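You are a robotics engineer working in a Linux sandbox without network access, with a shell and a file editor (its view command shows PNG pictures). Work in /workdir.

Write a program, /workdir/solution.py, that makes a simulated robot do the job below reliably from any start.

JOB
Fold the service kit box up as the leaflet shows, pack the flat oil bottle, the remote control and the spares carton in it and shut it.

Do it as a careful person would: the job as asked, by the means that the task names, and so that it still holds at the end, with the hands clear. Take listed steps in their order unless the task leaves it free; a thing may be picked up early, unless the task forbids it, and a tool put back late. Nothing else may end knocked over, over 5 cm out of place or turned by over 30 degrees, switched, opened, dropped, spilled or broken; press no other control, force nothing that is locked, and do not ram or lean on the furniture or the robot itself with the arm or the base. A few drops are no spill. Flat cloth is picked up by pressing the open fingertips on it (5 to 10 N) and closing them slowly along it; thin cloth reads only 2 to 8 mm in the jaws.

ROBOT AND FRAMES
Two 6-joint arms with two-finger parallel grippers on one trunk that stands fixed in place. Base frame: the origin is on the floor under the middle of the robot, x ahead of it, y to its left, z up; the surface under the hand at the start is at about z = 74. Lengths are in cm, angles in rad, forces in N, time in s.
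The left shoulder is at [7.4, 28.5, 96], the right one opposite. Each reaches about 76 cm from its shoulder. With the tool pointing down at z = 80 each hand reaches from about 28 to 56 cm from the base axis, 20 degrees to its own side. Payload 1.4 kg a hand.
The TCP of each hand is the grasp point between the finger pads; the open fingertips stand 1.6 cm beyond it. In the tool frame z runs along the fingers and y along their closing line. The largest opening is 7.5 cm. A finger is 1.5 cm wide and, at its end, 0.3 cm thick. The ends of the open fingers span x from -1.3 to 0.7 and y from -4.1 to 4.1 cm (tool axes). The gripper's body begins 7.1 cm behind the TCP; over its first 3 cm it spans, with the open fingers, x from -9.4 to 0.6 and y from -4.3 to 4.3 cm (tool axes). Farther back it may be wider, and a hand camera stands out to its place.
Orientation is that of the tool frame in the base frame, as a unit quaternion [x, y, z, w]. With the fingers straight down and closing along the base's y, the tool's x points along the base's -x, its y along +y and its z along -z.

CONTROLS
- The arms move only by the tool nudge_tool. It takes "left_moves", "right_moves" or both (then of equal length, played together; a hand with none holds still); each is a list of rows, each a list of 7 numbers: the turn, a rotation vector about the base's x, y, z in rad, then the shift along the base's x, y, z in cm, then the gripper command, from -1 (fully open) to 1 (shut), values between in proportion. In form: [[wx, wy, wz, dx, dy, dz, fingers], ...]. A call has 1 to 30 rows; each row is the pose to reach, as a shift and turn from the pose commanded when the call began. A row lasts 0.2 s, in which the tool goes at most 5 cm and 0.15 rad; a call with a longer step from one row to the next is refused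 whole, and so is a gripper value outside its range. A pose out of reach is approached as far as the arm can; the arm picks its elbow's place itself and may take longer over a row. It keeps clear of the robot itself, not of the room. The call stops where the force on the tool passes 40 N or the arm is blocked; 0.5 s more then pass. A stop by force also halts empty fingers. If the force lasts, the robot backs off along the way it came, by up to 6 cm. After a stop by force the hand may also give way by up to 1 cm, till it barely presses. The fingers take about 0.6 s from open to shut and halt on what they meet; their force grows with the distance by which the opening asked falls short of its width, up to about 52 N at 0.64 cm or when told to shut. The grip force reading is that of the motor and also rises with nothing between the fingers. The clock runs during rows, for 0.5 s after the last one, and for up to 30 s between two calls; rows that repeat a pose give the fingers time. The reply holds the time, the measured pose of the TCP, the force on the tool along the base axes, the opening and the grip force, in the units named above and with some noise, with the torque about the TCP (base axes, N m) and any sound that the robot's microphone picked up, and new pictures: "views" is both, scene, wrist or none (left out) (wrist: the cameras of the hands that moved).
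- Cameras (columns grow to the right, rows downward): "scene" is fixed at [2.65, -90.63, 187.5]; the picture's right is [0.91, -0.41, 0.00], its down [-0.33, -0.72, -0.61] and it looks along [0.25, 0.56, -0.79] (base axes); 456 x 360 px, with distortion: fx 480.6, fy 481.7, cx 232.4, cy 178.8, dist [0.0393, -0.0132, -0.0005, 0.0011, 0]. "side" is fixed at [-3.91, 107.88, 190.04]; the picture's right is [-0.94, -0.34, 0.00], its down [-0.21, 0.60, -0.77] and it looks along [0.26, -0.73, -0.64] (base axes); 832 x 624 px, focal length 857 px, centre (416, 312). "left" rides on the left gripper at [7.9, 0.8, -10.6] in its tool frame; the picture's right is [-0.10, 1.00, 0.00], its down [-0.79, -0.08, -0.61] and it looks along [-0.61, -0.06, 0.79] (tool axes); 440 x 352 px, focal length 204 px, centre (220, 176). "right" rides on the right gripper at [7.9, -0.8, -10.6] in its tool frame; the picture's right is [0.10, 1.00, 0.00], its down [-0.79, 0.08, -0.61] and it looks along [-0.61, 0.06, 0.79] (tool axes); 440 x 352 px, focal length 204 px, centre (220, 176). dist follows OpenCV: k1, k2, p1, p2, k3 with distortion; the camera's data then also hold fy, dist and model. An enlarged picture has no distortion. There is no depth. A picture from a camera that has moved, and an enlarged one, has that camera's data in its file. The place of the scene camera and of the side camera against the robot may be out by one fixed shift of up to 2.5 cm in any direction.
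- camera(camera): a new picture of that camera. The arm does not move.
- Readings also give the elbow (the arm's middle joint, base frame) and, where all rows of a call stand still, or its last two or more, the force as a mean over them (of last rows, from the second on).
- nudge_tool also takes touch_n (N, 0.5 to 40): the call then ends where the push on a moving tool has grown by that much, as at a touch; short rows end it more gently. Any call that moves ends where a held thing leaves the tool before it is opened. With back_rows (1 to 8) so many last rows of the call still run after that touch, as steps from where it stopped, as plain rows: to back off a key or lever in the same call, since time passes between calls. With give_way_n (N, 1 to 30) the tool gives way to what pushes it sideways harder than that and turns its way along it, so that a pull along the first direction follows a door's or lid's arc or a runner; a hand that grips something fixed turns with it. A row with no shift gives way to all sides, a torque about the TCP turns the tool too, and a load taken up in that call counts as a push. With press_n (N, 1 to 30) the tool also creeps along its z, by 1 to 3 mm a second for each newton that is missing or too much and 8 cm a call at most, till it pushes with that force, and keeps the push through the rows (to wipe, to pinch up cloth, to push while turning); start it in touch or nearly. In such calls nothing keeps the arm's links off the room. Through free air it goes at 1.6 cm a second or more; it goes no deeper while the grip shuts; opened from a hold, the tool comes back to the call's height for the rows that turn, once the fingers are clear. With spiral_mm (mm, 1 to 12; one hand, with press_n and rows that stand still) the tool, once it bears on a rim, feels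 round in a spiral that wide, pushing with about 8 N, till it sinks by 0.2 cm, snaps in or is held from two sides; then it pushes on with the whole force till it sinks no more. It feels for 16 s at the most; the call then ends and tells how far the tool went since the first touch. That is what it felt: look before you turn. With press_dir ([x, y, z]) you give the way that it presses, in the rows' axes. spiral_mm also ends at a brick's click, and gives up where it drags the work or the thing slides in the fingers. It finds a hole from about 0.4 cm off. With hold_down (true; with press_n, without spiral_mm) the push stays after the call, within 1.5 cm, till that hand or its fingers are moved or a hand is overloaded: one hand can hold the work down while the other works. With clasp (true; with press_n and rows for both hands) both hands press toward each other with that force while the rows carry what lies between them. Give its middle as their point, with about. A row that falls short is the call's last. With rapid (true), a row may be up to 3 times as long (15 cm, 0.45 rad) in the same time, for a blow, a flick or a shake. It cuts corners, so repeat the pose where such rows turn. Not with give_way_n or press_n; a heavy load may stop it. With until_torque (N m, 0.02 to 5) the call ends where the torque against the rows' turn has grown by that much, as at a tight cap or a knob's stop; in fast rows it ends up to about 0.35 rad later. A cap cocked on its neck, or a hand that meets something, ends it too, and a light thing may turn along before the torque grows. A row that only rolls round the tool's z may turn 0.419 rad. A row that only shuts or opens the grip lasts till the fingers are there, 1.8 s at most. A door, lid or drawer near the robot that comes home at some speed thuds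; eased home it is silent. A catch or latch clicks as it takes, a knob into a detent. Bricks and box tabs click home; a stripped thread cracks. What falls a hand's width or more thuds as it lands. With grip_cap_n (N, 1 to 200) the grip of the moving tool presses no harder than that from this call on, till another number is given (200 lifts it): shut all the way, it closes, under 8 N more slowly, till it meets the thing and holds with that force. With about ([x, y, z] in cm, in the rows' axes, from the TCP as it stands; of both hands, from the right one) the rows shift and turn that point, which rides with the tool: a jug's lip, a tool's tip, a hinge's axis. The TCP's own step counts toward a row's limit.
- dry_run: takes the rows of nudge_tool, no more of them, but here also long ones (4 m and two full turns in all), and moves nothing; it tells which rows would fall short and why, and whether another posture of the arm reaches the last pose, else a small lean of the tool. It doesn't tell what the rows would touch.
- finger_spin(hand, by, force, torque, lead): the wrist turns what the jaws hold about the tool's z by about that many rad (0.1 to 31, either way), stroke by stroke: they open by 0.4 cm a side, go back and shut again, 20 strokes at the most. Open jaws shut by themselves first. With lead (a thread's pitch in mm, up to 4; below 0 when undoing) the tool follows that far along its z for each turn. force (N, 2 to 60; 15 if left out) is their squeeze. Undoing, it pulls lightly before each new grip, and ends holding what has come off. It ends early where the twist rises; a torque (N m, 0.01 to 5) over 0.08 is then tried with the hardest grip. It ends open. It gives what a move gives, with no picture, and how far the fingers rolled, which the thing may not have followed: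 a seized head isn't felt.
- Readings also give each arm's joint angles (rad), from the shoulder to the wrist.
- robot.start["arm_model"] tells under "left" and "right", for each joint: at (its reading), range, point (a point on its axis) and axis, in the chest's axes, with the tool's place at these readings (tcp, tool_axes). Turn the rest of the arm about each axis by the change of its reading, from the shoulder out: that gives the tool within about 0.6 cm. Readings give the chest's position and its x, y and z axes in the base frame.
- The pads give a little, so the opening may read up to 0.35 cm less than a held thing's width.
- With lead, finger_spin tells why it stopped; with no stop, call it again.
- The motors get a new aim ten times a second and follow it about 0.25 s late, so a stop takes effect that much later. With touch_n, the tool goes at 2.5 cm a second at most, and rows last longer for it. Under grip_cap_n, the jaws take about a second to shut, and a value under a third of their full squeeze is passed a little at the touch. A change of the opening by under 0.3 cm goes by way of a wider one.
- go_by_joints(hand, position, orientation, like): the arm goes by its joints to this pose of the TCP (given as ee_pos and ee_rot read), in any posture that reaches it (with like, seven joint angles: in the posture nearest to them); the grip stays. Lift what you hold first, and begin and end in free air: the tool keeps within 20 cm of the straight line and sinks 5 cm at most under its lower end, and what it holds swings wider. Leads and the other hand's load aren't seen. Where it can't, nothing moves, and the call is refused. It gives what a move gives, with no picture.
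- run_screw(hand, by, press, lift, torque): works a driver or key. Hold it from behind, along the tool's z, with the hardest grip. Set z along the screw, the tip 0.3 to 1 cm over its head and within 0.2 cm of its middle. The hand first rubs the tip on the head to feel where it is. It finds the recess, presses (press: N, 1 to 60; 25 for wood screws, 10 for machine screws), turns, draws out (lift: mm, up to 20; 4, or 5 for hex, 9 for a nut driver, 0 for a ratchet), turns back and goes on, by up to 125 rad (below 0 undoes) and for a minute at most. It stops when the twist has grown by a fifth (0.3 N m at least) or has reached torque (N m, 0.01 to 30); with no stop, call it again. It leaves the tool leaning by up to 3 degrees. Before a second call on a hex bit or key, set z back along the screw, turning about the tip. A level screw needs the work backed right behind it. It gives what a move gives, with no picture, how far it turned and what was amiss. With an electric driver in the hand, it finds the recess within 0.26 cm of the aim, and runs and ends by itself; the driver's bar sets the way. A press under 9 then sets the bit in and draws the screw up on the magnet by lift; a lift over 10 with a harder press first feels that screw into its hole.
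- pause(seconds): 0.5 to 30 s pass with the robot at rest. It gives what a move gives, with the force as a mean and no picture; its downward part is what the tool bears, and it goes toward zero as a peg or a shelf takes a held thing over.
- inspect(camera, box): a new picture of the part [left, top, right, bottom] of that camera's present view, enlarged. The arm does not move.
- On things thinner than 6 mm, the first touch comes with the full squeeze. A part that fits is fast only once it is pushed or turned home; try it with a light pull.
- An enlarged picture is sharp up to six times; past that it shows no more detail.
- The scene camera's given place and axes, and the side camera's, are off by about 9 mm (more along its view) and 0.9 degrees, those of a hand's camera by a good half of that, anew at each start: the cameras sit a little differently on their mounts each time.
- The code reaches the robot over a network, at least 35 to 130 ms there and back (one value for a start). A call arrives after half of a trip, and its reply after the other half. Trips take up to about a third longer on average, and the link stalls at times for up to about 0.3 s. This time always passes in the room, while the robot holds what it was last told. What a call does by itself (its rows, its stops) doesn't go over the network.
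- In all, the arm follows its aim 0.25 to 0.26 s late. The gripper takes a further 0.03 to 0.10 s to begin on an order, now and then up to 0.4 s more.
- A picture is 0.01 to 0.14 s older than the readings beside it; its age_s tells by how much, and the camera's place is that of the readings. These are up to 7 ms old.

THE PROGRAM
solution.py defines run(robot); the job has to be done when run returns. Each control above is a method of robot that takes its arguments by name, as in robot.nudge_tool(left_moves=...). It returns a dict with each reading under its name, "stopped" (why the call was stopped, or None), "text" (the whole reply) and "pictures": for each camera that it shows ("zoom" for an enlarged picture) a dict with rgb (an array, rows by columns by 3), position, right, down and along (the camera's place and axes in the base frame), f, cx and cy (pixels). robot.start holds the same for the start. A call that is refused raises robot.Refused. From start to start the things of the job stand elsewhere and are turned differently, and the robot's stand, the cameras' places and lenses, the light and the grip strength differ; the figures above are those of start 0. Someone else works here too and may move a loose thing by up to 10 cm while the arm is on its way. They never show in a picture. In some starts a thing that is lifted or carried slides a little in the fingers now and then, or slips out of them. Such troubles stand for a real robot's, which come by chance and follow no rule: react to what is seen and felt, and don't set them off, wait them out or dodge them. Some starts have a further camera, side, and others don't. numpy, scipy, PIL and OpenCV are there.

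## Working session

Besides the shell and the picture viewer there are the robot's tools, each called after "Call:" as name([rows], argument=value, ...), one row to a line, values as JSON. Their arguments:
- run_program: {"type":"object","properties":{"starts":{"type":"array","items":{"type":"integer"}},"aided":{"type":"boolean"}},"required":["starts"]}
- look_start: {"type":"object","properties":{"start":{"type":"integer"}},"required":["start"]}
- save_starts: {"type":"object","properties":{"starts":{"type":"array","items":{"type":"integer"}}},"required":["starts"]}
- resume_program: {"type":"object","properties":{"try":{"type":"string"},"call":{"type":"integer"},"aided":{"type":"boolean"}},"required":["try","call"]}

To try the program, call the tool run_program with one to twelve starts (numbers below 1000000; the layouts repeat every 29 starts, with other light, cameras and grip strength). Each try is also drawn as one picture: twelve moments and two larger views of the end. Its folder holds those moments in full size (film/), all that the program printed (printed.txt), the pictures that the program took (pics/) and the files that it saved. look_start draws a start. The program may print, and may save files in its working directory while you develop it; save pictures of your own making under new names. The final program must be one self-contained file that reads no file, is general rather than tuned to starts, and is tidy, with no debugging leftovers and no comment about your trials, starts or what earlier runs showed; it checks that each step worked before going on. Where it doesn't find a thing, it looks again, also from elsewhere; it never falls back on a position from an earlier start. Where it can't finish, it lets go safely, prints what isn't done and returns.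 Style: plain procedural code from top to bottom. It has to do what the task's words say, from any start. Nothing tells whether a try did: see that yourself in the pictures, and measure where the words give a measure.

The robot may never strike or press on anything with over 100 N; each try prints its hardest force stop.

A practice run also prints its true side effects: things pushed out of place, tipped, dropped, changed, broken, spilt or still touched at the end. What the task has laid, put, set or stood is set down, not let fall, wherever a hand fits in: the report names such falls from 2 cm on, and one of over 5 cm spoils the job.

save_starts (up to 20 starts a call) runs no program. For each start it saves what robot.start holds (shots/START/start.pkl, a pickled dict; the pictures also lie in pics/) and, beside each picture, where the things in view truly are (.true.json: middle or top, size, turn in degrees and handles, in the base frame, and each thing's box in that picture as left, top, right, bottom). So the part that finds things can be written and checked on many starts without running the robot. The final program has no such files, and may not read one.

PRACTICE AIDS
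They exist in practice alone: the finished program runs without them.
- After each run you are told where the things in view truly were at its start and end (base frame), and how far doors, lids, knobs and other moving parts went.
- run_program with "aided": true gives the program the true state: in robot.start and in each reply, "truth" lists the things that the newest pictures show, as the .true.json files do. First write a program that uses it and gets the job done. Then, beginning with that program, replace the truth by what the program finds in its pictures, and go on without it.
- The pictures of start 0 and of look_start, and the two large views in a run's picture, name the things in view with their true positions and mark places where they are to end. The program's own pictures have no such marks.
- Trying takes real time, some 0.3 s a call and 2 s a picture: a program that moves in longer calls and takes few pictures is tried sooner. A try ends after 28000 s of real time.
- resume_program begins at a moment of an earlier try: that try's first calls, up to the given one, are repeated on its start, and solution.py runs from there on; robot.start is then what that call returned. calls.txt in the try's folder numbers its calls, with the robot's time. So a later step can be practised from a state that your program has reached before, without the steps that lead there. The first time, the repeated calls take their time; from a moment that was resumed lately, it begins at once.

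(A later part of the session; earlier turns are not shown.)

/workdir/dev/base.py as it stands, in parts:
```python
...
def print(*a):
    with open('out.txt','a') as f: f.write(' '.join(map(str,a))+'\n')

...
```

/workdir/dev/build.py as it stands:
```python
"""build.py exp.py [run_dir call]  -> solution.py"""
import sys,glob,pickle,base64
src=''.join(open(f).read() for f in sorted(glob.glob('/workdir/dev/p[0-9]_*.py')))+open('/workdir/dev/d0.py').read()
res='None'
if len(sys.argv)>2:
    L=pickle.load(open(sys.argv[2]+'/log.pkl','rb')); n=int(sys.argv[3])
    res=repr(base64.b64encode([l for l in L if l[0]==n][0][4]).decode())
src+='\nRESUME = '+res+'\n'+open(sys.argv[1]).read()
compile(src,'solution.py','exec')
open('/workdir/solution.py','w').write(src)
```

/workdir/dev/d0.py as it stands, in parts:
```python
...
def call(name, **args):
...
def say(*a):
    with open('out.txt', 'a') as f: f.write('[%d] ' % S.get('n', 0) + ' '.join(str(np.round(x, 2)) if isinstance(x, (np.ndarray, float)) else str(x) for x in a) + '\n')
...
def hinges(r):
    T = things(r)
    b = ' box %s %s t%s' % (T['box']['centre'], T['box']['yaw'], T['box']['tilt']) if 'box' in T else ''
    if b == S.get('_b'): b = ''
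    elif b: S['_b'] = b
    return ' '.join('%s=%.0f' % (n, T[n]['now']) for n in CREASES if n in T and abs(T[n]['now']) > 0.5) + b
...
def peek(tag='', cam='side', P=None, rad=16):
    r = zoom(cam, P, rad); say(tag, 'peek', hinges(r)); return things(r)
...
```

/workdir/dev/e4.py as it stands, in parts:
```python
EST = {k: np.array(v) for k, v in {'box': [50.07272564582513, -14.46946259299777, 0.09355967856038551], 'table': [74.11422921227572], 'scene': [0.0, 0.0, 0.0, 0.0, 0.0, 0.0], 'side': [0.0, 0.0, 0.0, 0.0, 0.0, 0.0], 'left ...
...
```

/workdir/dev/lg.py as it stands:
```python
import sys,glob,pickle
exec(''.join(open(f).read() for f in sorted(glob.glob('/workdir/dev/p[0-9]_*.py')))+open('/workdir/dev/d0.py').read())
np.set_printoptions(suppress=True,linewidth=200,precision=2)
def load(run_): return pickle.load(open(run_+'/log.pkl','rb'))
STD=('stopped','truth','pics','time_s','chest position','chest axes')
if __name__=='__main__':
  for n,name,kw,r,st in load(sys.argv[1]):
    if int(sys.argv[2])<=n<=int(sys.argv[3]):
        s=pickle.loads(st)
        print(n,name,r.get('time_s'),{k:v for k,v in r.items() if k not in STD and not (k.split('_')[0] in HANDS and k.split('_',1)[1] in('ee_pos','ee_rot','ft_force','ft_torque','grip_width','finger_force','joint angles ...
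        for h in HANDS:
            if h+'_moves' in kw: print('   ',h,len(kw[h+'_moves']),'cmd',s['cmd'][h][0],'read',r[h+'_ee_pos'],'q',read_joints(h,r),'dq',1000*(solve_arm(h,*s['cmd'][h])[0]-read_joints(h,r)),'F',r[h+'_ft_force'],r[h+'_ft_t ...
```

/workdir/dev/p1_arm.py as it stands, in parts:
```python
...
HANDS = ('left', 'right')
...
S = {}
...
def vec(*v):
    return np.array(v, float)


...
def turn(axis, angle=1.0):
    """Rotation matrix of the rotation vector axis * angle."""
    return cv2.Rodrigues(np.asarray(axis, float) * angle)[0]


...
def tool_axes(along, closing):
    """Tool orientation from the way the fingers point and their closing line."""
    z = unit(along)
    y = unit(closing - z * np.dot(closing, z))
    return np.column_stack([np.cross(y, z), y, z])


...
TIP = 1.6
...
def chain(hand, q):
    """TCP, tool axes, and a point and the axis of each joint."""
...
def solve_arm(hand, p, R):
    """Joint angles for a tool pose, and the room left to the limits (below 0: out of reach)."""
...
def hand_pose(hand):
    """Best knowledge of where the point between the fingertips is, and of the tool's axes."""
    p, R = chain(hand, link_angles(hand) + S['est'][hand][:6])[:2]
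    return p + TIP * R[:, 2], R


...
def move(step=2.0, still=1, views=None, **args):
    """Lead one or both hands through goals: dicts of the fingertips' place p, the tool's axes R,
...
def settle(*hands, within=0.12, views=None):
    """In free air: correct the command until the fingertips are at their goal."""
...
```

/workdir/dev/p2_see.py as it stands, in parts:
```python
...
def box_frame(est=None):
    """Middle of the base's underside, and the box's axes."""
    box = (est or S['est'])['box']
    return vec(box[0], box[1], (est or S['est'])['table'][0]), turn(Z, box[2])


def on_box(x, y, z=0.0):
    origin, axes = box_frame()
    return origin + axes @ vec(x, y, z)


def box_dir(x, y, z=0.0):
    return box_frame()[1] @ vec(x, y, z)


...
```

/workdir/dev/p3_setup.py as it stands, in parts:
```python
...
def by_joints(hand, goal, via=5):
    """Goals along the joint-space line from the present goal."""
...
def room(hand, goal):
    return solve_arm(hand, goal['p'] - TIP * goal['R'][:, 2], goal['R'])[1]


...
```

View /workdir/tmp/a.png

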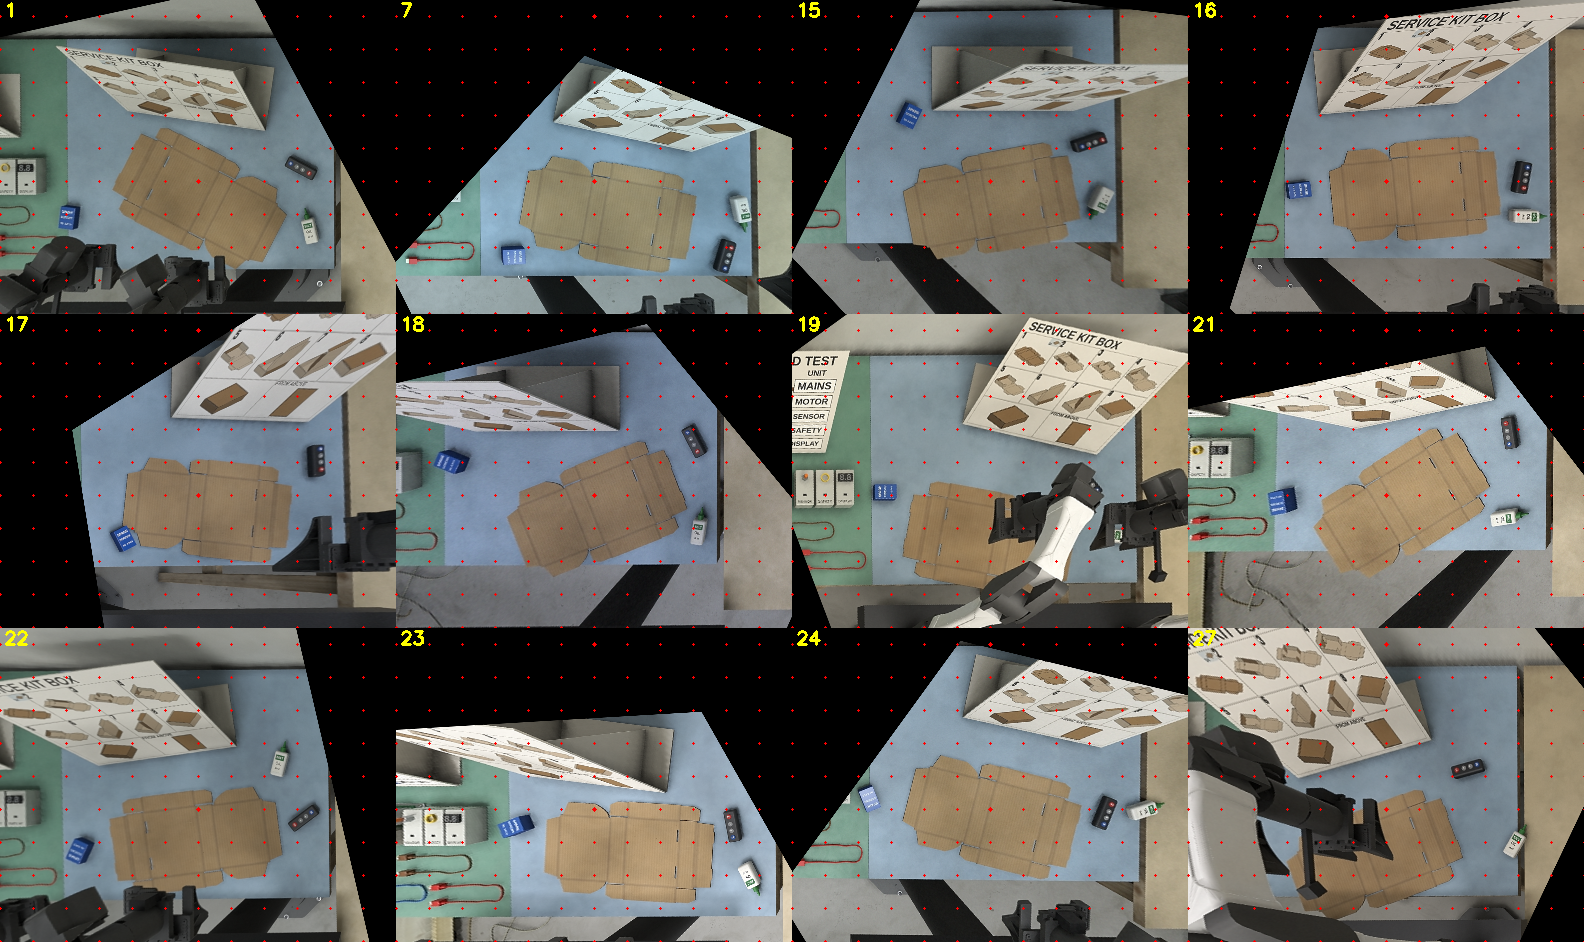

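```bash
cd /workdir; cat >> dev/d0.py <<'EOF'
def tips(h, tag=''):
    r = S['reply']; o, A = box_frame(); p, R = hand_pose(h); w = r[h + '_grip_width']
    f = lambda v, k=1: ','.join('%.*f' % (k, x) for x in v)
    t = sorted([A.T @ (p + s * w / 2 * R[:, 1] - o) for s in (1, -1)], key=lambda v: v[0] if abs((A.T @ R[:, 1])[0]) > abs((A.T @ R[:, 1])[1]) else v[1])
    z = A.T @ R[:, 2]
    say(tag, h[0].upper(), f(t[0], 2), '|', f(t[1], 2), 'tilt', f(np.degrees(np.arctan2(z[:2], -z[2])), 0), 'w', w, 'ff', r[h + '_finger_force'],
        'F', f(A.T @ vec(*r.get(h + '_mean force', r[h + '_ft_force']))), 'M', f(A.T @ vec(*r[h + '_ft_torque']), 2), hinges(r))
def best(h, p, z, y):
    return max((tool_axes(z, s * y) for s in (1, -1)), key=lambda R: room(h, dict(p=p, R=R)))
EOF
head -1 dev/e4.py > dev/e7.py; cat >> dev/e7.py <<'EOF'
def main(robot):
    S['est']=EST
    for hand in HANDS:
        S['goal'][hand]['p'], S['goal'][hand]['R'] = hand_pose(hand)
    h='right'; y=9.7
    R0=best(h,on_box(-12,y,0),-Z,box_dir(1,0))
    def at(x,z,a,w,N=0,fx=0):
        T=turn(box_dir(0,1),np.radians(a))
        return dict(p=on_box(x,y,z)-T@box_dir(w/2,0),R=T@R0,w=w,f=-N*Z+box_dir(fx,0))
    move(step=4,right=by_joints(h,at(-9.7,5,-1,5.8))); move(right=at(-9.7,1,-1,5.8)); settle(h)
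    move(step=.4,right=[at(-9.7,.3,-1,5.8),at(-9.7,.3,-1,5.8,12)],views='wrist',still=2); tips(h)
    for w in (5.3,4.8,4.3):
        move(right=dict(w=w),still=2,views='wrist'); tips(h)
    move(right=dict(w=3.9),still=2,views='wrist'); tips(h)
    call('inspect',camera='right',box=[140,100,300,220])
    def rot(a,w,N):
        T=turn(box_dir(0,1),np.radians(a))
        return dict(p=on_box(-10.15,y,.15)+T@box_dir(-2.55,0,-.15),R=T@R0,w=w,f=-N*Z)
    for a in (3,7,12,18,25,35,45):
        move(step=.4,right=rot(a,3.9,2),views='wrist',still=2); tips(h,a)
    peek()
    move(step=.4,right=dict(w=6),views='wrist',still=2); tips(h)
    move(step=1,right=dict(p=S['goal'][h]['p']-5*S['goal'][h]['R'][:,2],f=0*Z),views='wrist',still=2); tips(h)
    peek()
EOF
python dev/build.py dev/e7.py runs/008_start16 12
```

```text
(no output)
```

Call:
resume_program(try="008_start16", call=12, aided=true)

```text
start 16: the program ran to its end; ended at 64 s after 16 calls; force stops 0; side effects: kit box left back ear is still touched; picture: runs/013_start16/film.png
truly, at the start (base frame, cm): service kit box middle [49.7, -14.3, 74.1], turned 5.0 degrees; flat oil bottle middle [41.7, -41.0, 75.0], turned 180.0 degrees; service kit box inside top [49.7, -14.1, 74.3], turned 5.0 degrees; remote control middle [53.2, -39.0, 74.8], turned 79.0 degrees; spares carton middle [49.3, 28.2, 75.0], turned -173.0 degrees; service kit box left lid wing middle [36.2, 5.5, 74.1], turned to 0.0 degrees (shut 90.0, open 0.0); service kit box left back ear middle [36.2, -5.0, 74.1], turned to 0.0 degrees (shut 90.0, open 0.0); service kit box left side middle [37.2, -15.5, 74.1], turned to 0.0 degrees (shut 90.0, open 0.0); service kit box lid middle [47.7, 6.3, 74.1], turned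 to 0.0 degrees (shut 90.0, open 0.0); service kit box back wall middle [48.7, -3.7, 74.1], turned to -0.0 degrees (shut 90.0, open 0.0); service kit box lid flap middle [46.8, 15.8, 74.1], turned to 0.0 degrees (shut 90.0, open 0.0); service kit box left front ear middle [38.2, -26.2, 74.1], turned to -0.0 degrees (shut 90.0, open 0.0); service kit box right lid wing middle [59.2, 7.7, 74.1], turned to 0.0 degrees (shut 90.0, open 0.0); service kit box right back ear middle [61.2, -2.6, 74.1], turned to 0.0 degrees (shut 90.0, open 0.0); service kit box front wall middle [50.7, -24.8, 74.1], turned to -0.0 degrees (shut 90.0, open 0.0); service kit box wall top middle [50.9, -27.5, 74.1], turned to -0.0 degrees (shut 90.0, open 0.0)
truly, at the end (base frame, cm): service kit box middle [49.9, -14.3, 74.1], turned 5.0 degrees; flat oil bottle middle [41.7, -41.0, 75.0], turned 180.0 degrees; service kit box inside top [49.9, -14.1, 74.3], turned 5.0 degrees; remote control middle [53.2, -39.0, 74.8], turned 79.0 degrees; spares carton middle [49.3, 28.2, 75.0], turned -173.0 degrees; service kit box left back ear middle [36.6, -4.9, 75.1], turned to -1.2 degrees (shut 90.0, open 0.0); service kit box left side middle [37.6, -15.4, 75.1], turned to 23.7 degrees (shut 90.0, open 0.0); service kit box left lid wing middle [36.5, 5.5, 74.2], turned to 0.2 degrees (shut 90.0, open 0.0); service kit box back wall middle [48.9, -3.7, 74.1], turned to 0.0 degrees (shut 90.0, open 0.0); service kit box lid middle [48.0, 6.3, 74.1], turned to -0.0 degrees (shut 90.0, open 0.0); service kit box left front ear middle [38.5, -26.1, 75.1], turned to 0.0 degrees (shut 90.0, open 0.0); service kit box front wall middle [50.8, -24.8, 74.2], turned to 0.0 degrees (shut 90.0, open 0.0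); service kit box lid flap middle [47.1, 15.8, 74.2], turned to -0.0 degrees (shut 90.0, open 0.0); red lead middle [36.0, 41.7, 74.3]; service kit box right back ear middle [61.4, -2.7, 74.2], turned to 0.0 degrees (shut 90.0, open 0.0); service kit box right lid wing middle [59.5, 7.6, 74.2], turned to 0.0 degrees (shut 90.0, open 0.0)
truly, parts that move: service kit box left lid wing turns from 90 (shut) to 0 (open) degrees: 0 at the start, 0 to 0.2 on the way, 0.2 at the end; service kit box left back ear turns from 90 (shut) to 0 (open) degrees: 0 at the start, -1.2 to 0.1 on the way, -1.2 at the end; service kit box left side turns from 90 (shut) to 0 (open) degrees: 0 at the start, 0 to 23.7 on the way, 23.7 at the end; service kit box lid turns from 90 (shut) to 0 (open) degrees: 0 at the start, 0 to 0.1 on the way, -0 at the end; service kit box back wall turns from 90 (shut) to 0 (open) degrees: -0 at the start, -0 to -0 on the way, 0 at the end; service kit box lid flap turns from 90 (shut) to 0 (open) degrees: 0 at the start, 0 to 0 on the way, -0 at the end; service kit box left front ear turns from 90 (shut) to 0 (open) degrees: -0 at the start, -0 to -0 on the way, 0 at the end; service kit box right lid wing turns from 90 (shut) to 0 (open) degrees: 0 at the start, 0 to 0 on the way, 0 at the end
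```

```bash
cd /workdir; cat runs/013_start16/out.txt
```

```text
[18]  R -15.47,9.82,0.45 | -9.65,9.82,0.61 tilt 2,0 w 5.82 ff 0.1 F -1.8,-0.1,14.6 M -0.02,-0.40,0.02  box [49.7, -14.3, 74.1] 5.0 t0
[19]  R -14.97,9.83,0.41 | -9.67,9.84,0.60 tilt 2,-0 w 5.3 ff 0.1 F -2.3,-0.3,15.2 M 0.05,-0.40,-0.01  box [49.6, -14.3, 74.1] 6.0 t0
[20]  R -14.71,9.80,0.41 | -9.69,9.80,0.63 tilt 2,-0 w 5.02 ff 11.4 F -1.8,-0.7,15.1 M -0.00,-0.32,0.00  box [49.6, -14.3, 74.1] 5.0 t0
[21]  R -14.42,9.88,0.41 | -10.15,9.88,0.56 tilt 2,0 w 4.27 ff 0.0 F -0.6,0.1,14.9 M 0.04,0.28,-0.04  box [49.9, -14.2, 74.2] 6.0 t0
[22]  R -14.46,9.94,0.42 | -10.32,9.94,0.55 tilt 2,0 w 4.15 ff 21.0 F 0.6,0.8,16.1 M 0.04,0.31,0.01  box [49.8, -14.2, 74.2] 6.0 t0
[24] 3 R -14.59,9.76,0.53 | -10.44,9.77,0.34 tilt -3,0 w 4.15 ff 20.9 F -2.4,-0.7,3.2 M -0.06,-0.12,0.01 side-=3 box [49.8, -14.2, 74.1] 6.0 t0
[25] 7 R -14.63,9.70,0.79 | -10.51,9.71,0.33 tilt -6,-0 w 4.15 ff 20.9 F -2.7,-0.4,3.4 M -0.10,-0.20,0.01 side-=6 box [49.8, -14.2, 74.1] 5.0 t0
[26] 12 R -14.60,9.72,1.23 | -10.53,9.73,0.40 tilt -12,0 w 4.15 ff 20.6 F -3.0,-0.7,2.6 M -0.06,-0.20,0.00 side-=11 box [49.9, -14.2, 74.1] 5.0 t0
[27] 18 R -14.48,9.75,1.74 | -10.52,9.76,0.49 tilt -18,-0 w 4.15 ff 21.0 F -2.7,-0.7,3.8 M -0.03,-0.26,0.07 side-=17 rear-=-1 box [49.9, -14.3, 74.1] 5.0 t0
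[28] 25 R -14.25,9.76,2.25 | -10.47,9.76,0.52 tilt -25,0 w 4.15 ff 20.7 F -3.9,-1.2,3.1 M -0.05,-0.23,0.06 side-=24 rear-=-1
[28] Traceback (most recent call last):
  File "solution.py", line 594, in run
    main(robot)
    ~~~~^^^^^^^
  File "solution.py", line 630, in main
    move(step=.4,right=rot(a,3.9,2),views='wrist',still=2); tips(h,a)
    ~~~~^^^^^^^^^^^^^^^^^^^^^^^^^^^^^^^^^^^^^^^^^^^^^^^^^^
  File "solution.py", line 182, in move
    raise Trouble('the %s hand cannot reach %s' % (h, np.round(goal['p'], 1)))
<run_path>.Trouble: the right hand cannot reach [36.8 -6.  75.4]
```

```bash
cd /workdir; cat > dev/e8.py <<'EOF'
def main(robot):
    h='right'; y=9.7
    move(step=.4,right=dict(w=5.2),views='wrist',still=2); tips(h)
    move(step=1,right=dict(p=S['goal'][h]['p']-5*S['goal'][h]['R'][:,2],f=0*Z),views='wrist',still=2); tips(h)
    R=best(h,on_box(-16,-3,0),box_dir(.5,0,-1),box_dir(1,0))
    move(step=4,right=by_joints(h,dict(p=on_box(-18,-3,8),R=R,w=0)))
    p=on_box(-3,6,3); RL=best('left',p,box_dir(0.1,-.55,-1), box_dir(1,0))
    move(step=4,left=by_joints('left',dict(p=p+8*Z,R=RL,w=4))); move(left=dict(p=p))
    move(left=[dict(p=on_box(-3,6,.6)),dict(f=-12*Z)],still=2); tips('left')
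    move(right=dict(p=on_box(-16,-3,.7))); settle(h)
    move(step=.4,right=dict(p=on_box(-15.6,-3,.25)),views='wrist'); tips(h)
    move(step=.4,right=dict(p=on_box(-14,-3,.35)),views='wrist'); tips(h)
    for x,z in ((-13,1.2),(-12,2),(-16,2),(-11,2.5),(-16,2.5),(-10.2,3),(-16,3),(-8.5,3),(-16,3),(-7,2.5),(-16,3)):
        move(step=.7,right=dict(p=on_box(x,-3,z)),views='wrist',still=2); tips(h)
    peek()
    call('pause',seconds=20); peek()
EOF
python dev/build.py dev/e8.py runs/013_start16 28; tail -3 runs/013_start16/calls.txt
```

```text
26 61.3 s nudge_tool
27 62.6 s nudge_tool
28 64.1 s nudge_tool
```

Call:
resume_program(try="013_start16", call=28, aided=true)

```text
start 16: the program ran to its end; ended at 66 s after 1 calls; force stops 0; side effects: kit box left back ear is still touched; kit box back is still touched; picture: runs/014_start16/film.png
truly, at the start (base frame, cm): service kit box middle [49.7, -14.3, 74.1], turned 5.0 degrees; flat oil bottle middle [41.7, -41.0, 75.0], turned 180.0 degrees; service kit box inside top [49.7, -14.1, 74.3], turned 5.0 degrees; remote control middle [53.2, -39.0, 74.8], turned 79.0 degrees; spares carton middle [49.3, 28.2, 75.0], turned -173.0 degrees; service kit box left lid wing middle [36.2, 5.5, 74.1], turned to 0.0 degrees (shut 90.0, open 0.0); service kit box left back ear middle [36.2, -5.0, 74.1], turned to 0.0 degrees (shut 90.0, open 0.0); service kit box left side middle [37.2, -15.5, 74.1], turned to 0.0 degrees (shut 90.0, open 0.0); service kit box lid middle [47.7, 6.3, 74.1], turned to 0.0 degrees (shut 90.0, open 0.0); service kit box back wall middle [48.7, -3.7, 74.1], turned to -0.0 degrees (shut 90.0, open 0.0); service kit box lid flap middle [46.8, 15.8, 74.1], turned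 to 0.0 degrees (shut 90.0, open 0.0); service kit box left front ear middle [38.2, -26.2, 74.1], turned to -0.0 degrees (shut 90.0, open 0.0); service kit box right lid wing middle [59.2, 7.7, 74.1], turned to 0.0 degrees (shut 90.0, open 0.0); service kit box right back ear middle [61.2, -2.6, 74.1], turned to 0.0 degrees (shut 90.0, open 0.0); service kit box front wall middle [50.7, -24.8, 74.1], turned to -0.0 degrees (shut 90.0, open 0.0); service kit box wall top middle [50.9, -27.5, 74.1], turned to -0.0 degrees (shut 90.0, open 0.0)
truly, at the end (base frame, cm): service kit box middle [49.9, -14.3, 74.2], turned 5.0 degrees; flat oil bottle middle [41.7, -41.0, 75.0], turned 180.0 degrees; service kit box inside top [49.8, -14.1, 74.3], turned 5.0 degrees; remote control middle [53.2, -39.0, 74.8], turned 79.0 degrees; spares carton middle [49.3, 28.2, 75.0], turned -173.0 degrees; service kit box left back ear middle [36.5, -4.9, 74.7], turned to 0.6 degrees (shut 90.0, open 0.0); service kit box left side middle [37.4, -15.4, 74.6], turned to 11.5 degrees (shut 90.0, open 0.0); service kit box left lid wing middle [36.5, 5.5, 74.2], turned to 0.2 degrees (shut 90.0, open 0.0); service kit box back wall middle [48.9, -3.8, 74.2], turned to -0.6 degrees (shut 90.0, open 0.0); service kit box lid middle [48.0, 6.2, 74.2], turned to 0.5 degrees (shut 90.0, open 0.0); service kit box left front ear middle [38.4, -26.1, 74.6], turned to 0.0 degrees (shut 90.0, open 0.0); service kit box front wall middle [50.8, -24.9, 74.2], turned to 0.1 degrees (shut 90.0, open 0.0); service kit box lid flap middle [47.2, 15.8, 74.2], turned to -0.0 degrees (shut 90.0, open 0.0); red lead middle [36.0, 41.7, 74.3]; service kit box right back ear middle [61.4, -2.7, 74.2], turned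 to 0.0 degrees (shut 90.0, open 0.0); service kit box wall top middle [51.0, -27.6, 74.2], turned to 0.0 degrees (shut 90.0, open 0.0)
truly, parts that move: service kit box left lid wing turns from 90 (shut) to 0 (open) degrees: 0 at the start, 0 to 0.2 on the way, 0.2 at the end; service kit box left back ear turns from 90 (shut) to 0 (open) degrees: 0 at the start, -1.2 to 0.6 on the way, 0.6 at the end; service kit box left side turns from 90 (shut) to 0 (open) degrees: 0 at the start, 0 to 23.7 on the way, 11.5 at the end; service kit box lid turns from 90 (shut) to 0 (open) degrees: 0 at the start, 0 to 0.5 on the way, 0.5 at the end; service kit box back wall turns from 90 (shut) to 0 (open) degrees: -0 at the start, -0.6 to -0 on the way, -0.6 at the end; service kit box lid flap turns from 90 (shut) to 0 (open) degrees: 0 at the start, 0 to 0 on the way, -0 at the end; service kit box left front ear turns from 90 (shut) to 0 (open) degrees: -0 at the start, -0 to -0 on the way, 0 at the end; service kit box right lid wing turns from 90 (shut) to 0 (open) degrees: 0 at the start, 0 to 0 on the way, 0 at the end
```

```bash
cd /workdir; cat runs/014_start16/out.txt
```

```text
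[29]  R -15.16,9.77,2.75 | -10.46,9.76,0.49 tilt -26,-0 w 5.22 ff 0.0 F -2.4,-0.4,3.9 M -0.00,-0.15,0.04 back=-1 side-=12 rear-=1 box [49.9, -14.3, 74.2] 5.0 t0
[29] Traceback (most recent call last):
  File "solution.py", line 594, in run
    main(robot)
    ~~~~^^^^^^^
  File "solution.py", line 613, in main
    move(step=1,right=dict(p=S['goal'][h]['p']-5*S['goal'][h]['R'][:,2],f=0*Z),views='wrist',still=2); tips(h)
    ~~~~^^^^^^^^^^^^^^^^^^^^^^^^^^^^^^^^^^^^^^^^^^^^^^^^^^^^^^^^^^^^^^^^^^^^^^^^^^^^^^^^^^^^^^^^^^^^^
  File "solution.py", line 182, in move
    raise Trouble('the %s hand cannot reach %s' % (h, np.round(goal['p'], 1)))
<run_path>.Trouble: the right hand cannot reach [38.  -5.9 77.9]
```

```bash
cd /workdir; python - <<'EOF'
s=open('dev/e8.py').read()
s=s.replace("move(step=1,right=dict(p=S['goal'][h]['p']-5*S['goal'][h]['R'][:,2],f=0*Z),views='wrist',still=2); tips(h)","move(step=1,right=[dict(f=0*Z),dict(p=S['goal'][h]['p']+4*Z-box_dir(.5,0),R=turn(box_dir(0,1),-.35)@S['goal'][h]['R'])],views='wrist',still=2); tips(h)")
open('dev/e8.py','w').write(s)
EOF
python dev/build.py dev/e8.py runs/013_start16 28
```

```text
(no output)
```

Call:
resume_program(try="013_start16", call=28, aided=true)

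```text
start 16: the program ran to its end; ended at 135 s after 24 calls; force stops 0; side effects: kit box is still touched; picture: runs/015_start16/film.png
truly, at the start (base frame, cm): service kit box middle [49.7, -14.3, 74.1], turned 5.0 degrees; flat oil bottle middle [41.7, -41.0, 75.0], turned 180.0 degrees; service kit box inside top [49.7, -14.1, 74.3], turned 5.0 degrees; remote control middle [53.2, -39.0, 74.8], turned 79.0 degrees; spares carton middle [49.3, 28.2, 75.0], turned -173.0 degrees; service kit box left lid wing middle [36.2, 5.5, 74.1], turned to 0.0 degrees (shut 90.0, open 0.0); service kit box left back ear middle [36.2, -5.0, 74.1], turned to 0.0 degrees (shut 90.0, open 0.0); service kit box left side middle [37.2, -15.5, 74.1], turned to 0.0 degrees (shut 90.0, open 0.0); service kit box lid middle [47.7, 6.3, 74.1], turned to 0.0 degrees (shut 90.0, open 0.0); service kit box back wall middle [48.7, -3.7, 74.1], turned to -0.0 degrees (shut 90.0, open 0.0); service kit box lid flap middle [46.8, 15.8, 74.1], turned to 0.0 degrees (shut 90.0, open 0.0); service kit box left front ear middle [38.2, -26.2, 74.1], turned to -0.0 degrees (shut 90.0, open 0.0); service kit box right lid wing middle [59.2, 7.7, 74.1], turned to 0.0 degrees (shut 90.0, open 0.0); service kit box right back ear middle [61.2, -2.6, 74.1], turned to 0.0 degrees (shut 90.0, open 0.0); service kit box front wall middle [50.7, -24.8, 74.1], turned to -0.0 degrees (shut 90.0, open 0.0); service kit box wall top middle [50.9, -27.5, 74.1], turned to -0.0 degrees (shut 90.0, open 0.0)
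truly, at the end (base frame, cm): service kit box middle [50.2, -14.3, 74.1], turned 6.0 degrees; flat oil bottle middle [41.7, -41.0, 75.0], turned 180.0 degrees; service kit box inside top [50.1, -14.1, 74.3], turned 6.0 degrees; remote control middle [53.2, -39.0, 74.8], turned 79.0 degrees; spares carton middle [49.3, 28.2, 75.0], turned -173.0 degrees; service kit box back wall middle [49.1, -3.8, 74.2], turned to 0.2 degrees (shut 90.0, open 0.0); service kit box left side middle [37.7, -15.6, 74.5], turned to 7.7 degrees (shut 90.0, open 0.0); service kit box left back ear middle [36.6, -5.1, 74.5], turned to 0.7 degrees (shut 90.0, open 0.0); service kit box left front ear middle [38.8, -26.3, 74.5], turned to -0.1 degrees (shut 90.0, open 0.0); service kit box lid middle [48.0, 6.2, 74.2], turned to -0.2 degrees (shut 90.0, open 0.0); service kit box left lid wing middle [36.5, 5.3, 74.2], turned to 0.6 degrees (shut 90.0, open 0.0); service kit box right back ear middle [61.5, -2.5, 74.2], turned to 0.2 degrees (shut 90.0, open 0.0); service kit box right side middle [62.7, -13.0, 74.2], turned to 0.1 degrees (shut 90.0, open 0.0); service kit box front wall middle [51.3, -24.8, 74.2], turned to 0.2 degrees (shut 90.0, open 0.0); service kit box wall top middle [51.5, -27.5, 74.2], turned to 0.2 degrees (shut 90.0, open 0.0); service kit box right lid wing middle [59.5, 7.7, 74.2], turned to 0.0 degrees (shut 90.0, open 0.0)
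truly, parts that move: service kit box left lid wing turns from 90 (shut) to 0 (open) degrees: 0 at the start, 0 to 0.6 on the way, 0.6 at the end; service kit box left back ear turns from 90 (shut) to 0 (open) degrees: 0 at the start, -1.2 to 0.8 on the way, 0.7 at the end; service kit box left side turns from 90 (shut) to 0 (open) degrees: 0 at the start, 0 to 23.7 on the way, 7.7 at the end; service kit box lid turns from 90 (shut) to 0 (open) degrees: 0 at the start, -0.2 to 0.5 on the way, -0.2 at the end; service kit box back wall turns from 90 (shut) to 0 (open) degrees: -0 at the start, -0.6 to 0.2 on the way, 0.2 at the end; service kit box lid flap turns from 90 (shut) to 0 (open) degrees: 0 at the start, 0 to 0 on the way, 0 at the end; service kit box left front ear turns from 90 (shut) to 0 (open) degrees: -0 at the start, -0.1 to -0 on the way, -0.1 at the end; service kit box right lid wing turns from 90 (shut) to 0 (open) degrees: 0 at the start, 0 to 0 on the way, 0 at the end
```

```bash
cd /workdir; cat runs/015_start16/out.txt
```

```text
[29]  R -15.16,9.77,2.75 | -10.46,9.76,0.49 tilt -26,-0 w 5.22 ff 0.0 F -2.4,-0.4,3.8 M -0.00,-0.15,0.04 back=-1 side-=12 rear-=1 box [49.9, -14.3, 74.2] 5.0 t0
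[30]  R -15.70,9.52,5.28 | -10.47,9.50,4.80 tilt -5,0 w 5.26 ff 0.1 F 1.8,1.2,0.0 M -0.01,0.01,0.05 side-=8 rear-=1 wing-=1 box [49.9, -14.5, 74.2] 5.0 t0
[34]  L -5.22,5.97,0.78 | -1.26,6.12,1.08 tilt 6,-29 w 3.98 ff 0.0 F 0.8,0.3,13.9 M 0.03,0.29,0.04 side-=8 rear-=1 wing-=1 box [49.9, -14.5, 74.1] 5.0 t0
[37]  R -15.46,-3.10,0.20 | -15.46,-3.10,0.20 tilt 27,0 w 0.0 ff 42.2 F -1.8,0.2,0.5 M -0.05,-0.02,-0.05 side-=8 rear-=1 wing-=1
[38]  R -15.24,-3.05,0.17 | -15.24,-3.05,0.17 tilt 24,-0 w 0.0 ff 42.7 F -8.8,2.2,10.4 M 0.10,-0.03,0.05 side-=8 rear-=1 wing-=1
[39]  R -14.60,-3.27,0.34 | -14.60,-3.27,0.34 tilt 23,0 w 0.0 ff 42.2 F -3.2,0.3,-1.3 M 0.04,-0.02,-0.01 side-=8 rear-=1 wing-=1 box [50.0, -14.4, 74.1] 5.0 t0
[40]  R -14.41,-3.42,0.61 | -14.41,-3.42,0.61 tilt 21,0 w 0.0 ff 41.8 F -4.1,0.5,-2.0 M 0.03,0.06,0.01 side-=11 rear-=1 wing-=1 box [50.1, -14.3, 74.1] 6.0 t0
[41]  R -16.02,-3.13,2.05 | -16.02,-3.13,2.05 tilt 26,0 w 0.0 ff 42.1 F 1.3,0.1,-1.0 M -0.01,0.04,-0.01 side-=8 rear-=1 wing-=1 box [50.2, -14.3, 74.1] 6.0 t0
[42]  R -10.81,-3.04,2.48 | -10.81,-3.04,2.48 tilt 27,0 w 0.0 ff 42.6 F -1.2,-0.3,0.8 M 0.00,0.01,0.01 side-=8 rear-=1 wing-=1
[43]  R -15.87,-3.00,2.55 | -15.87,-3.00,2.55 tilt 26,0 w 0.0 ff 42.1 F 0.9,0.4,-0.6 M 0.01,0.08,-0.01 side-=8 rear-=1 wing-=1
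[44]  R -10.01,-3.11,3.10 | -10.01,-3.11,3.10 tilt 27,-0 w 0.0 ff 41.6 F -1.2,-0.3,0.6 M -0.03,0.00,-0.03 side-=8 rear-=1 wing-=1
[45]  R -15.95,-3.13,3.06 | -15.95,-3.13,3.06 tilt 26,0 w 0.0 ff 42.4 F 1.4,0.2,-1.2 M 0.03,0.04,0.02 side-=8 rear-=1 wing-=1
[46]  R -8.34,-2.97,3.08 | -8.34,-2.97,3.08 tilt 26,-0 w 0.0 ff 42.6 F -1.3,0.2,0.7 M 0.02,-0.03,-0.03 side-=8 rear-=1 wing-=1
[47]  R -15.81,-3.03,3.07 | -15.81,-3.03,3.07 tilt 27,0 w 0.0 ff 41.9 F 0.9,0.3,-1.0 M 0.00,0.02,0.01 side-=8 rear-=1 wing-=1
[48]  R -8.16,-3.22,1.98 | -8.16,-3.22,1.98 tilt 24,-0 w 0.0 ff 42.6 F -6.1,-0.6,2.1 M 0.05,-0.32,0.24 side-=8 rear-=1 wing-=1
[49]  R -15.99,-3.16,2.98 | -15.99,-3.16,2.98 tilt 26,0 w 0.0 ff 42.1 F 1.2,0.4,-0.5 M -0.02,0.02,0.02 side-=8 rear-=1 wing-=1
[50]  peek side-=8 rear-=1 wing-=1
[52]  peek side-=8 rear-=1 wing-=1
```

```bash
cd /workdir; cat > dev/e9.py <<'EOF'
def main(robot):
    h='right'
    R=best(h,on_box(-16,-3,0),box_dir(.8,0,-1),box_dir(1,0))
    move(step=2,right=dict(p=on_box(-16,-3,1.2),R=R)); settle(h)
    move(step=.4,right=dict(p=on_box(-15.6,-3,.42)),views='wrist'); tips(h)
    move(step=.4,right=dict(p=on_box(-14,-3,.45),f=box_dir(4,0,1.5)),views='wrist'); tips(h)
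    move(step=.4,right=dict(p=on_box(-13,-3,.9),f=box_dir(4,0,3)),views='wrist'); tips(h)
    move(step=.4,right=dict(p=on_box(-12,-3,1.6),f=box_dir(4,0,2)),views='wrist'); tips(h)
    move(step=.7,right=dict(p=on_box(-16,-3,1.6),f=0*Z),views='wrist'); tips(h)
    for x,z in ((-11.5,2.2),(-10.3,3),(-8.8,3),(-7.5,2.5),(-6.5,1.8)):
        move(step=.7,right=dict(p=on_box(x,-3,z),f=box_dir(4,0,0)),views='wrist',still=2); tips(h)
        move(step=1,right=dict(p=on_box(-15,-3,z),f=0*Z),views='wrist',still=2); tips(h)
    peek()
    call('pause',seconds=20); peek()
EOF
python dev/build.py dev/e9.py runs/015_start16 34; sed -n 33,36p runs/015_start16/calls.txt
```

```text
33 76.2 s nudge_tool
34 78.2 s nudge_tool
35 79.9 s nudge_tool
36 80.9 s nudge_tool
```

Call:
resume_program(try="015_start16", call=34, aided=true)

```text
start 16: the program ran to its end; ended at 138 s after 21 calls; force stops 0; side effects: kit box is still touched; picture: runs/016_start16/film.png
truly, at the start (base frame, cm): service kit box middle [49.7, -14.3, 74.1], turned 5.0 degrees; flat oil bottle middle [41.7, -41.0, 75.0], turned 180.0 degrees; service kit box inside top [49.7, -14.1, 74.3], turned 5.0 degrees; remote control middle [53.2, -39.0, 74.8], turned 79.0 degrees; spares carton middle [49.3, 28.2, 75.0], turned -173.0 degrees; service kit box left lid wing middle [36.2, 5.5, 74.1], turned to 0.0 degrees (shut 90.0, open 0.0); service kit box left back ear middle [36.2, -5.0, 74.1], turned to 0.0 degrees (shut 90.0, open 0.0); service kit box left side middle [37.2, -15.5, 74.1], turned to 0.0 degrees (shut 90.0, open 0.0); service kit box lid middle [47.7, 6.3, 74.1], turned to 0.0 degrees (shut 90.0, open 0.0); service kit box back wall middle [48.7, -3.7, 74.1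], turned to -0.0 degrees (shut 90.0, open 0.0); service kit box lid flap middle [46.8, 15.8, 74.1], turned to 0.0 degrees (shut 90.0, open 0.0); service kit box left front ear middle [38.2, -26.2, 74.1], turned to -0.0 degrees (shut 90.0, open 0.0); service kit box right lid wing middle [59.2, 7.7, 74.1], turned to 0.0 degrees (shut 90.0, open 0.0); service kit box right back ear middle [61.2, -2.6, 74.1], turned to 0.0 degrees (shut 90.0, open 0.0); service kit box front wall middle [50.7, -24.8, 74.1], turned to -0.0 degrees (shut 90.0, open 0.0); service kit box wall top middle [50.9, -27.5, 74.1], turned to -0.0 degrees (shut 90.0, open 0.0)
truly, at the end (base frame, cm): service kit box middle [51.4, -13.0, 74.1], turned 14.0 degrees; flat oil bottle middle [41.7, -41.0, 75.0], turned 180.0 degrees; service kit box inside top [51.3, -12.8, 74.3], turned 14.0 degrees; remote control middle [53.2, -39.0, 74.8], turned 79.0 degrees; spares carton middle [49.3, 28.2, 75.0], turned -173.0 degrees; service kit box back wall middle [48.9, -2.7, 74.2], turned to 0.2 degrees (shut 90.0, open 0.0); service kit box left side middle [39.2, -15.9, 74.4], turned to 6.2 degrees (shut 90.0, open 0.0); service kit box left back ear middle [36.7, -5.7, 74.4], turned to 0.7 degrees (shut 90.0, open 0.0); service kit box left front ear middle [41.7, -26.4, 74.4], turned to -0.2 degrees (shut 90.0, open 0.0); service kit box lid middle [46.5, 7.1, 74.2], turned to -0.2 degrees (shut 90.0, open 0.0); service kit box left lid wing middle [35.2, 4.6, 74.2], turned to 0.6 degrees (shut 90.0, open 0.0); service kit box right back ear middle [61.1, 0.2, 74.2], turned to 0.8 degrees (shut 90.0, open 0.0); service kit box right side middle [63.6, -10.0, 74.2], turned to 0.2 degrees (shut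 90.0, open 0.0); service kit box front wall middle [53.9, -23.2, 74.2], turned to 0.2 degrees (shut 90.0, open 0.0); service kit box wall top middle [54.5, -25.9, 74.2], turned to 0.1 degrees (shut 90.0, open 0.0); service kit box right lid wing middle [57.6, 10.1, 74.2], turned to 0.0 degrees (shut 90.0, open 0.0)
truly, parts that move: service kit box left lid wing turns from 90 (shut) to 0 (open) degrees: 0 at the start, 0 to 0.6 on the way, 0.6 at the end; service kit box left back ear turns from 90 (shut) to 0 (open) degrees: 0 at the start, -1.2 to 0.8 on the way, 0.7 at the end; service kit box left side turns from 90 (shut) to 0 (open) degrees: 0 at the start, 0 to 23.7 on the way, 6.2 at the end; service kit box lid turns from 90 (shut) to 0 (open) degrees: 0 at the start, -0.2 to 0.5 on the way, -0.2 at the end; service kit box back wall turns from 90 (shut) to 0 (open) degrees: -0 at the start, -0.6 to 0.2 on the way, 0.2 at the end; service kit box lid flap turns from 90 (shut) to 0 (open) degrees: 0 at the start, 0 to 0 on the way, 0 at the end; service kit box left front ear turns from 90 (shut) to 0 (open) degrees: -0 at the start, -0.2 to -0 on the way, -0.2 at the end; service kit box right lid wing turns from 90 (shut) to 0 (open) degrees: 0 at the start, 0 to 0 on the way, 0 at the end
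```

```bash
cd /workdir; cat runs/016_start16/out.txt
```

```text
[38]  R -15.37,-3.18,0.40 | -15.37,-3.18,0.40 tilt 39,-1 w 0.0 ff 42.2 F -1.1,0.6,1.7 M -0.03,0.03,-0.01 side-=8 rear-=1 wing-=1 box [49.9, -14.5, 74.1] 5.0 t0
[39]  R -13.87,-3.50,0.44 | -13.87,-3.50,0.44 tilt 39,-1 w 0.0 ff 42.4 F -6.1,-0.9,1.7 M 0.07,0.02,0.00 side-=7 rear-=1 wing-=1 box [50.6, -13.8, 74.1] 9.0 t0
[40]  R -12.95,-3.93,1.12 | -12.95,-3.93,1.12 tilt 39,-2 w 0.0 ff 42.9 F -4.5,-1.2,-3.6 M -0.00,0.06,-0.03 side-=17 rear-=1 wing-=1 box [51.1, -13.2, 74.1] 12.0 t0
[41]  R -12.59,-4.08,1.31 | -12.59,-4.08,1.31 tilt 38,-3 w 0.0 ff 42.6 F -3.6,-1.4,-4.1 M -0.02,0.09,-0.03 side-=20 rear-=1 wing-=1 box [51.4, -12.9, 74.2] 14.0 t0
[42]  R -15.69,-2.92,1.94 | -15.69,-2.92,1.94 tilt 40,0 w 0.0 ff 42.1 F 1.0,-0.9,-1.4 M -0.01,0.01,0.02 rear+=1 side-=6 rear-=1 wing-=1 box [51.4, -12.9, 74.1] 14.0 t0
[43]  R -9.17,-2.38,3.99 | -9.17,-2.38,3.99 tilt 44,1 w 0.0 ff 42.9 F -1.3,0.0,1.3 M 0.01,0.01,-0.03 rear+=1 side-=6 rear-=1 wing-=1
[44]  R -14.62,-2.95,2.66 | -14.62,-2.95,2.66 tilt 40,0 w 0.0 ff 42.5 F 1.0,0.4,-1.9 M 0.02,-0.01,0.02 rear+=1 side-=6 rear-=1 wing-=1
[45]  R -8.01,-2.61,4.86 | -8.01,-2.61,4.86 tilt 44,1 w 0.0 ff 43.0 F -1.4,-0.0,0.8 M 0.02,0.02,0.02 rear+=1 side-=6 rear-=1 wing-=1
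[46]  R -14.67,-3.08,3.29 | -14.67,-3.08,3.29 tilt 40,0 w 0.0 ff 42.1 F 0.9,0.0,-1.4 M 0.02,-0.00,0.02 rear+=1 side-=6 rear-=1 wing-=1
[47]  R -6.32,-2.52,4.97 | -6.32,-2.52,4.97 tilt 44,1 w 0.0 ff 42.3 F -0.6,0.4,0.7 M -0.01,-0.02,0.00 rear+=1 side-=6 rear-=1 wing-=1
[48]  R -14.75,-3.22,3.23 | -14.75,-3.22,3.23 tilt 39,-0 w 0.0 ff 42.3 F 0.9,0.6,-1.3 M 0.03,-0.01,0.02 rear+=1 side-=6 rear-=1 wing-=1
[49]  R -5.30,-2.53,4.35 | -5.30,-2.53,4.35 tilt 44,1 w 0.0 ff 42.6 F -2.2,-0.4,1.1 M 0.03,-0.12,0.05 rear+=1 side-=6 rear-=1 wing-=1
[50]  R -14.87,-2.99,2.66 | -14.87,-2.99,2.66 tilt 39,0 w 0.0 ff 42.6 F 0.9,-0.0,-0.7 M 0.01,0.06,0.05 rear+=1 side-=6 rear-=1 wing-=1
[51]  R -5.11,-2.68,3.34 | -5.11,-2.68,3.34 tilt 43,1 w 0.0 ff 42.7 F -6.9,-1.2,3.3 M 0.19,-0.34,0.32 rear+=1 side-=6 rear-=1 wing-=1
[52]  R -14.72,-3.18,2.07 | -14.72,-3.18,2.07 tilt 39,0 w 0.0 ff 42.3 F 0.7,0.2,-1.1 M 0.00,0.03,0.00 rear+=1 side-=6 rear-=1 wing-=1
[53]  peek rear+=1 side-=6 rear-=1 wing-=1
[55]  peek rear+=1 side-=6 rear-=1 wing-=1 box [51.4, -13.0, 74.1] 14.0 t0
```

```bash
cd /workdir; cat > dev/map1.py <<'EOF'
import sys; sys.path.insert(0,'/workdir/dev')
from lg import *
BODY=np.array([(x,y,z) for x in(-9.4,.6) for y in(-4.3,4.3) for z in(-8.7,-14)]+[(x,y,z) for x in(6,10) for y in (-3,3) for z in(-11.5,-15)])
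def ok(h,p,R):
    q,room=solve_arm(h,p-TIP*R[:,2],R)
    if room<0.03: return False
    at=chain(h,q)[2]
    P=p+BODY@R.T
    if P[:,2].min()<74.8: return False
    for pts,r in((P,1),(at[3:5],5)):
        if np.any((pts[:,0]<15+r)&(pts[:,2]<89.3+r)&(abs(pts[:,1])<42+r)): return False
    return True
for yaw in (0,-20):
  A=turn(Z,np.radians(yaw))
  for s in (-1,1):
    print('yaw',yaw,'side',s,' rows x, cols y=-20..10; entries left/right')
    for x in (32,36,40,44):
        row=[]
        for y in (-20,-15,-10,-5,0,5,10):
            e=[]
            for h in HANDS:
                b=-1
                for phi in (-30,-15,0,15,30):
                    for sg in (1,-1):
                        R0=A@turn(X,np.radians(phi))@tool_axes(-Z,sg*X); m=-1
                        for a in range(0,76,5):
                            T=A@turn(Y,-s*np.radians(a))
                            if not ok(h,vec(x,y,74)+A@vec(s*10.15,9.7,0)+T@vec(s*2.5,0,0),T@A.T@R0): break
                            m=a
                        b=max(b,m)
                e.append(b)
            row.append('%3d/%-3d'%tuple(e))
        print(x,' '.join(row))
EOF
python dev/map1.py
```

```text
yaw 0 side -1  rows x, cols y=-20..10; entries left/right
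32  -1/-1   -1/-1   -1/-1   -1/-1   -1/-1   -1/-1   -1/-1 
36  60/60   60/65   65/65   65/60   60/60   65/55   65/40 
40  50/55   55/55   55/55   55/55   55/50   55/45   55/30 
44  40/50   45/50   50/50   50/45   50/40   50/30   50/20 
yaw 0 side 1  rows x, cols y=-20..10; entries left/right
32  65/70   70/70   70/70   70/70   70/65   70/65   65/-1 
36  65/70   65/70   70/70   70/65   70/65   70/-1   65/-1 
40  -1/70   -1/70   65/65   70/65   70/-1   70/-1   70/-1 
44  -1/70   -1/65   40/40   65/-1   65/-1   70/-1   70/-1 
yaw -20 side -1  rows x, cols y=-20..10; entries left/right
32  45/60   45/55   50/55   50/45   55/25   55/-1   55/-1 
36  35/65   40/65   45/65   45/65   45/65   50/65   50/65 
40  35/65   40/65   40/65   40/65   40/65   40/60   45/35 
44  30/60   35/60   35/60   35/60   35/50   35/40   40/10 
yaw -20 side 1  rows x, cols y=-20..10; entries left/right
32  -1/70   40/70   70/70   70/70   70/70   65/65   65/65 
36  -1/70   -1/70   -1/70   65/70   70/65   70/65   65/-1 
40  -1/70   -1/70   -1/65   -1/65   -1/65   -1/-1   70/-1 
44  -1/65   -1/65   -1/65   -1/-1   -1/-1   -1/-1   -1/-1 
```

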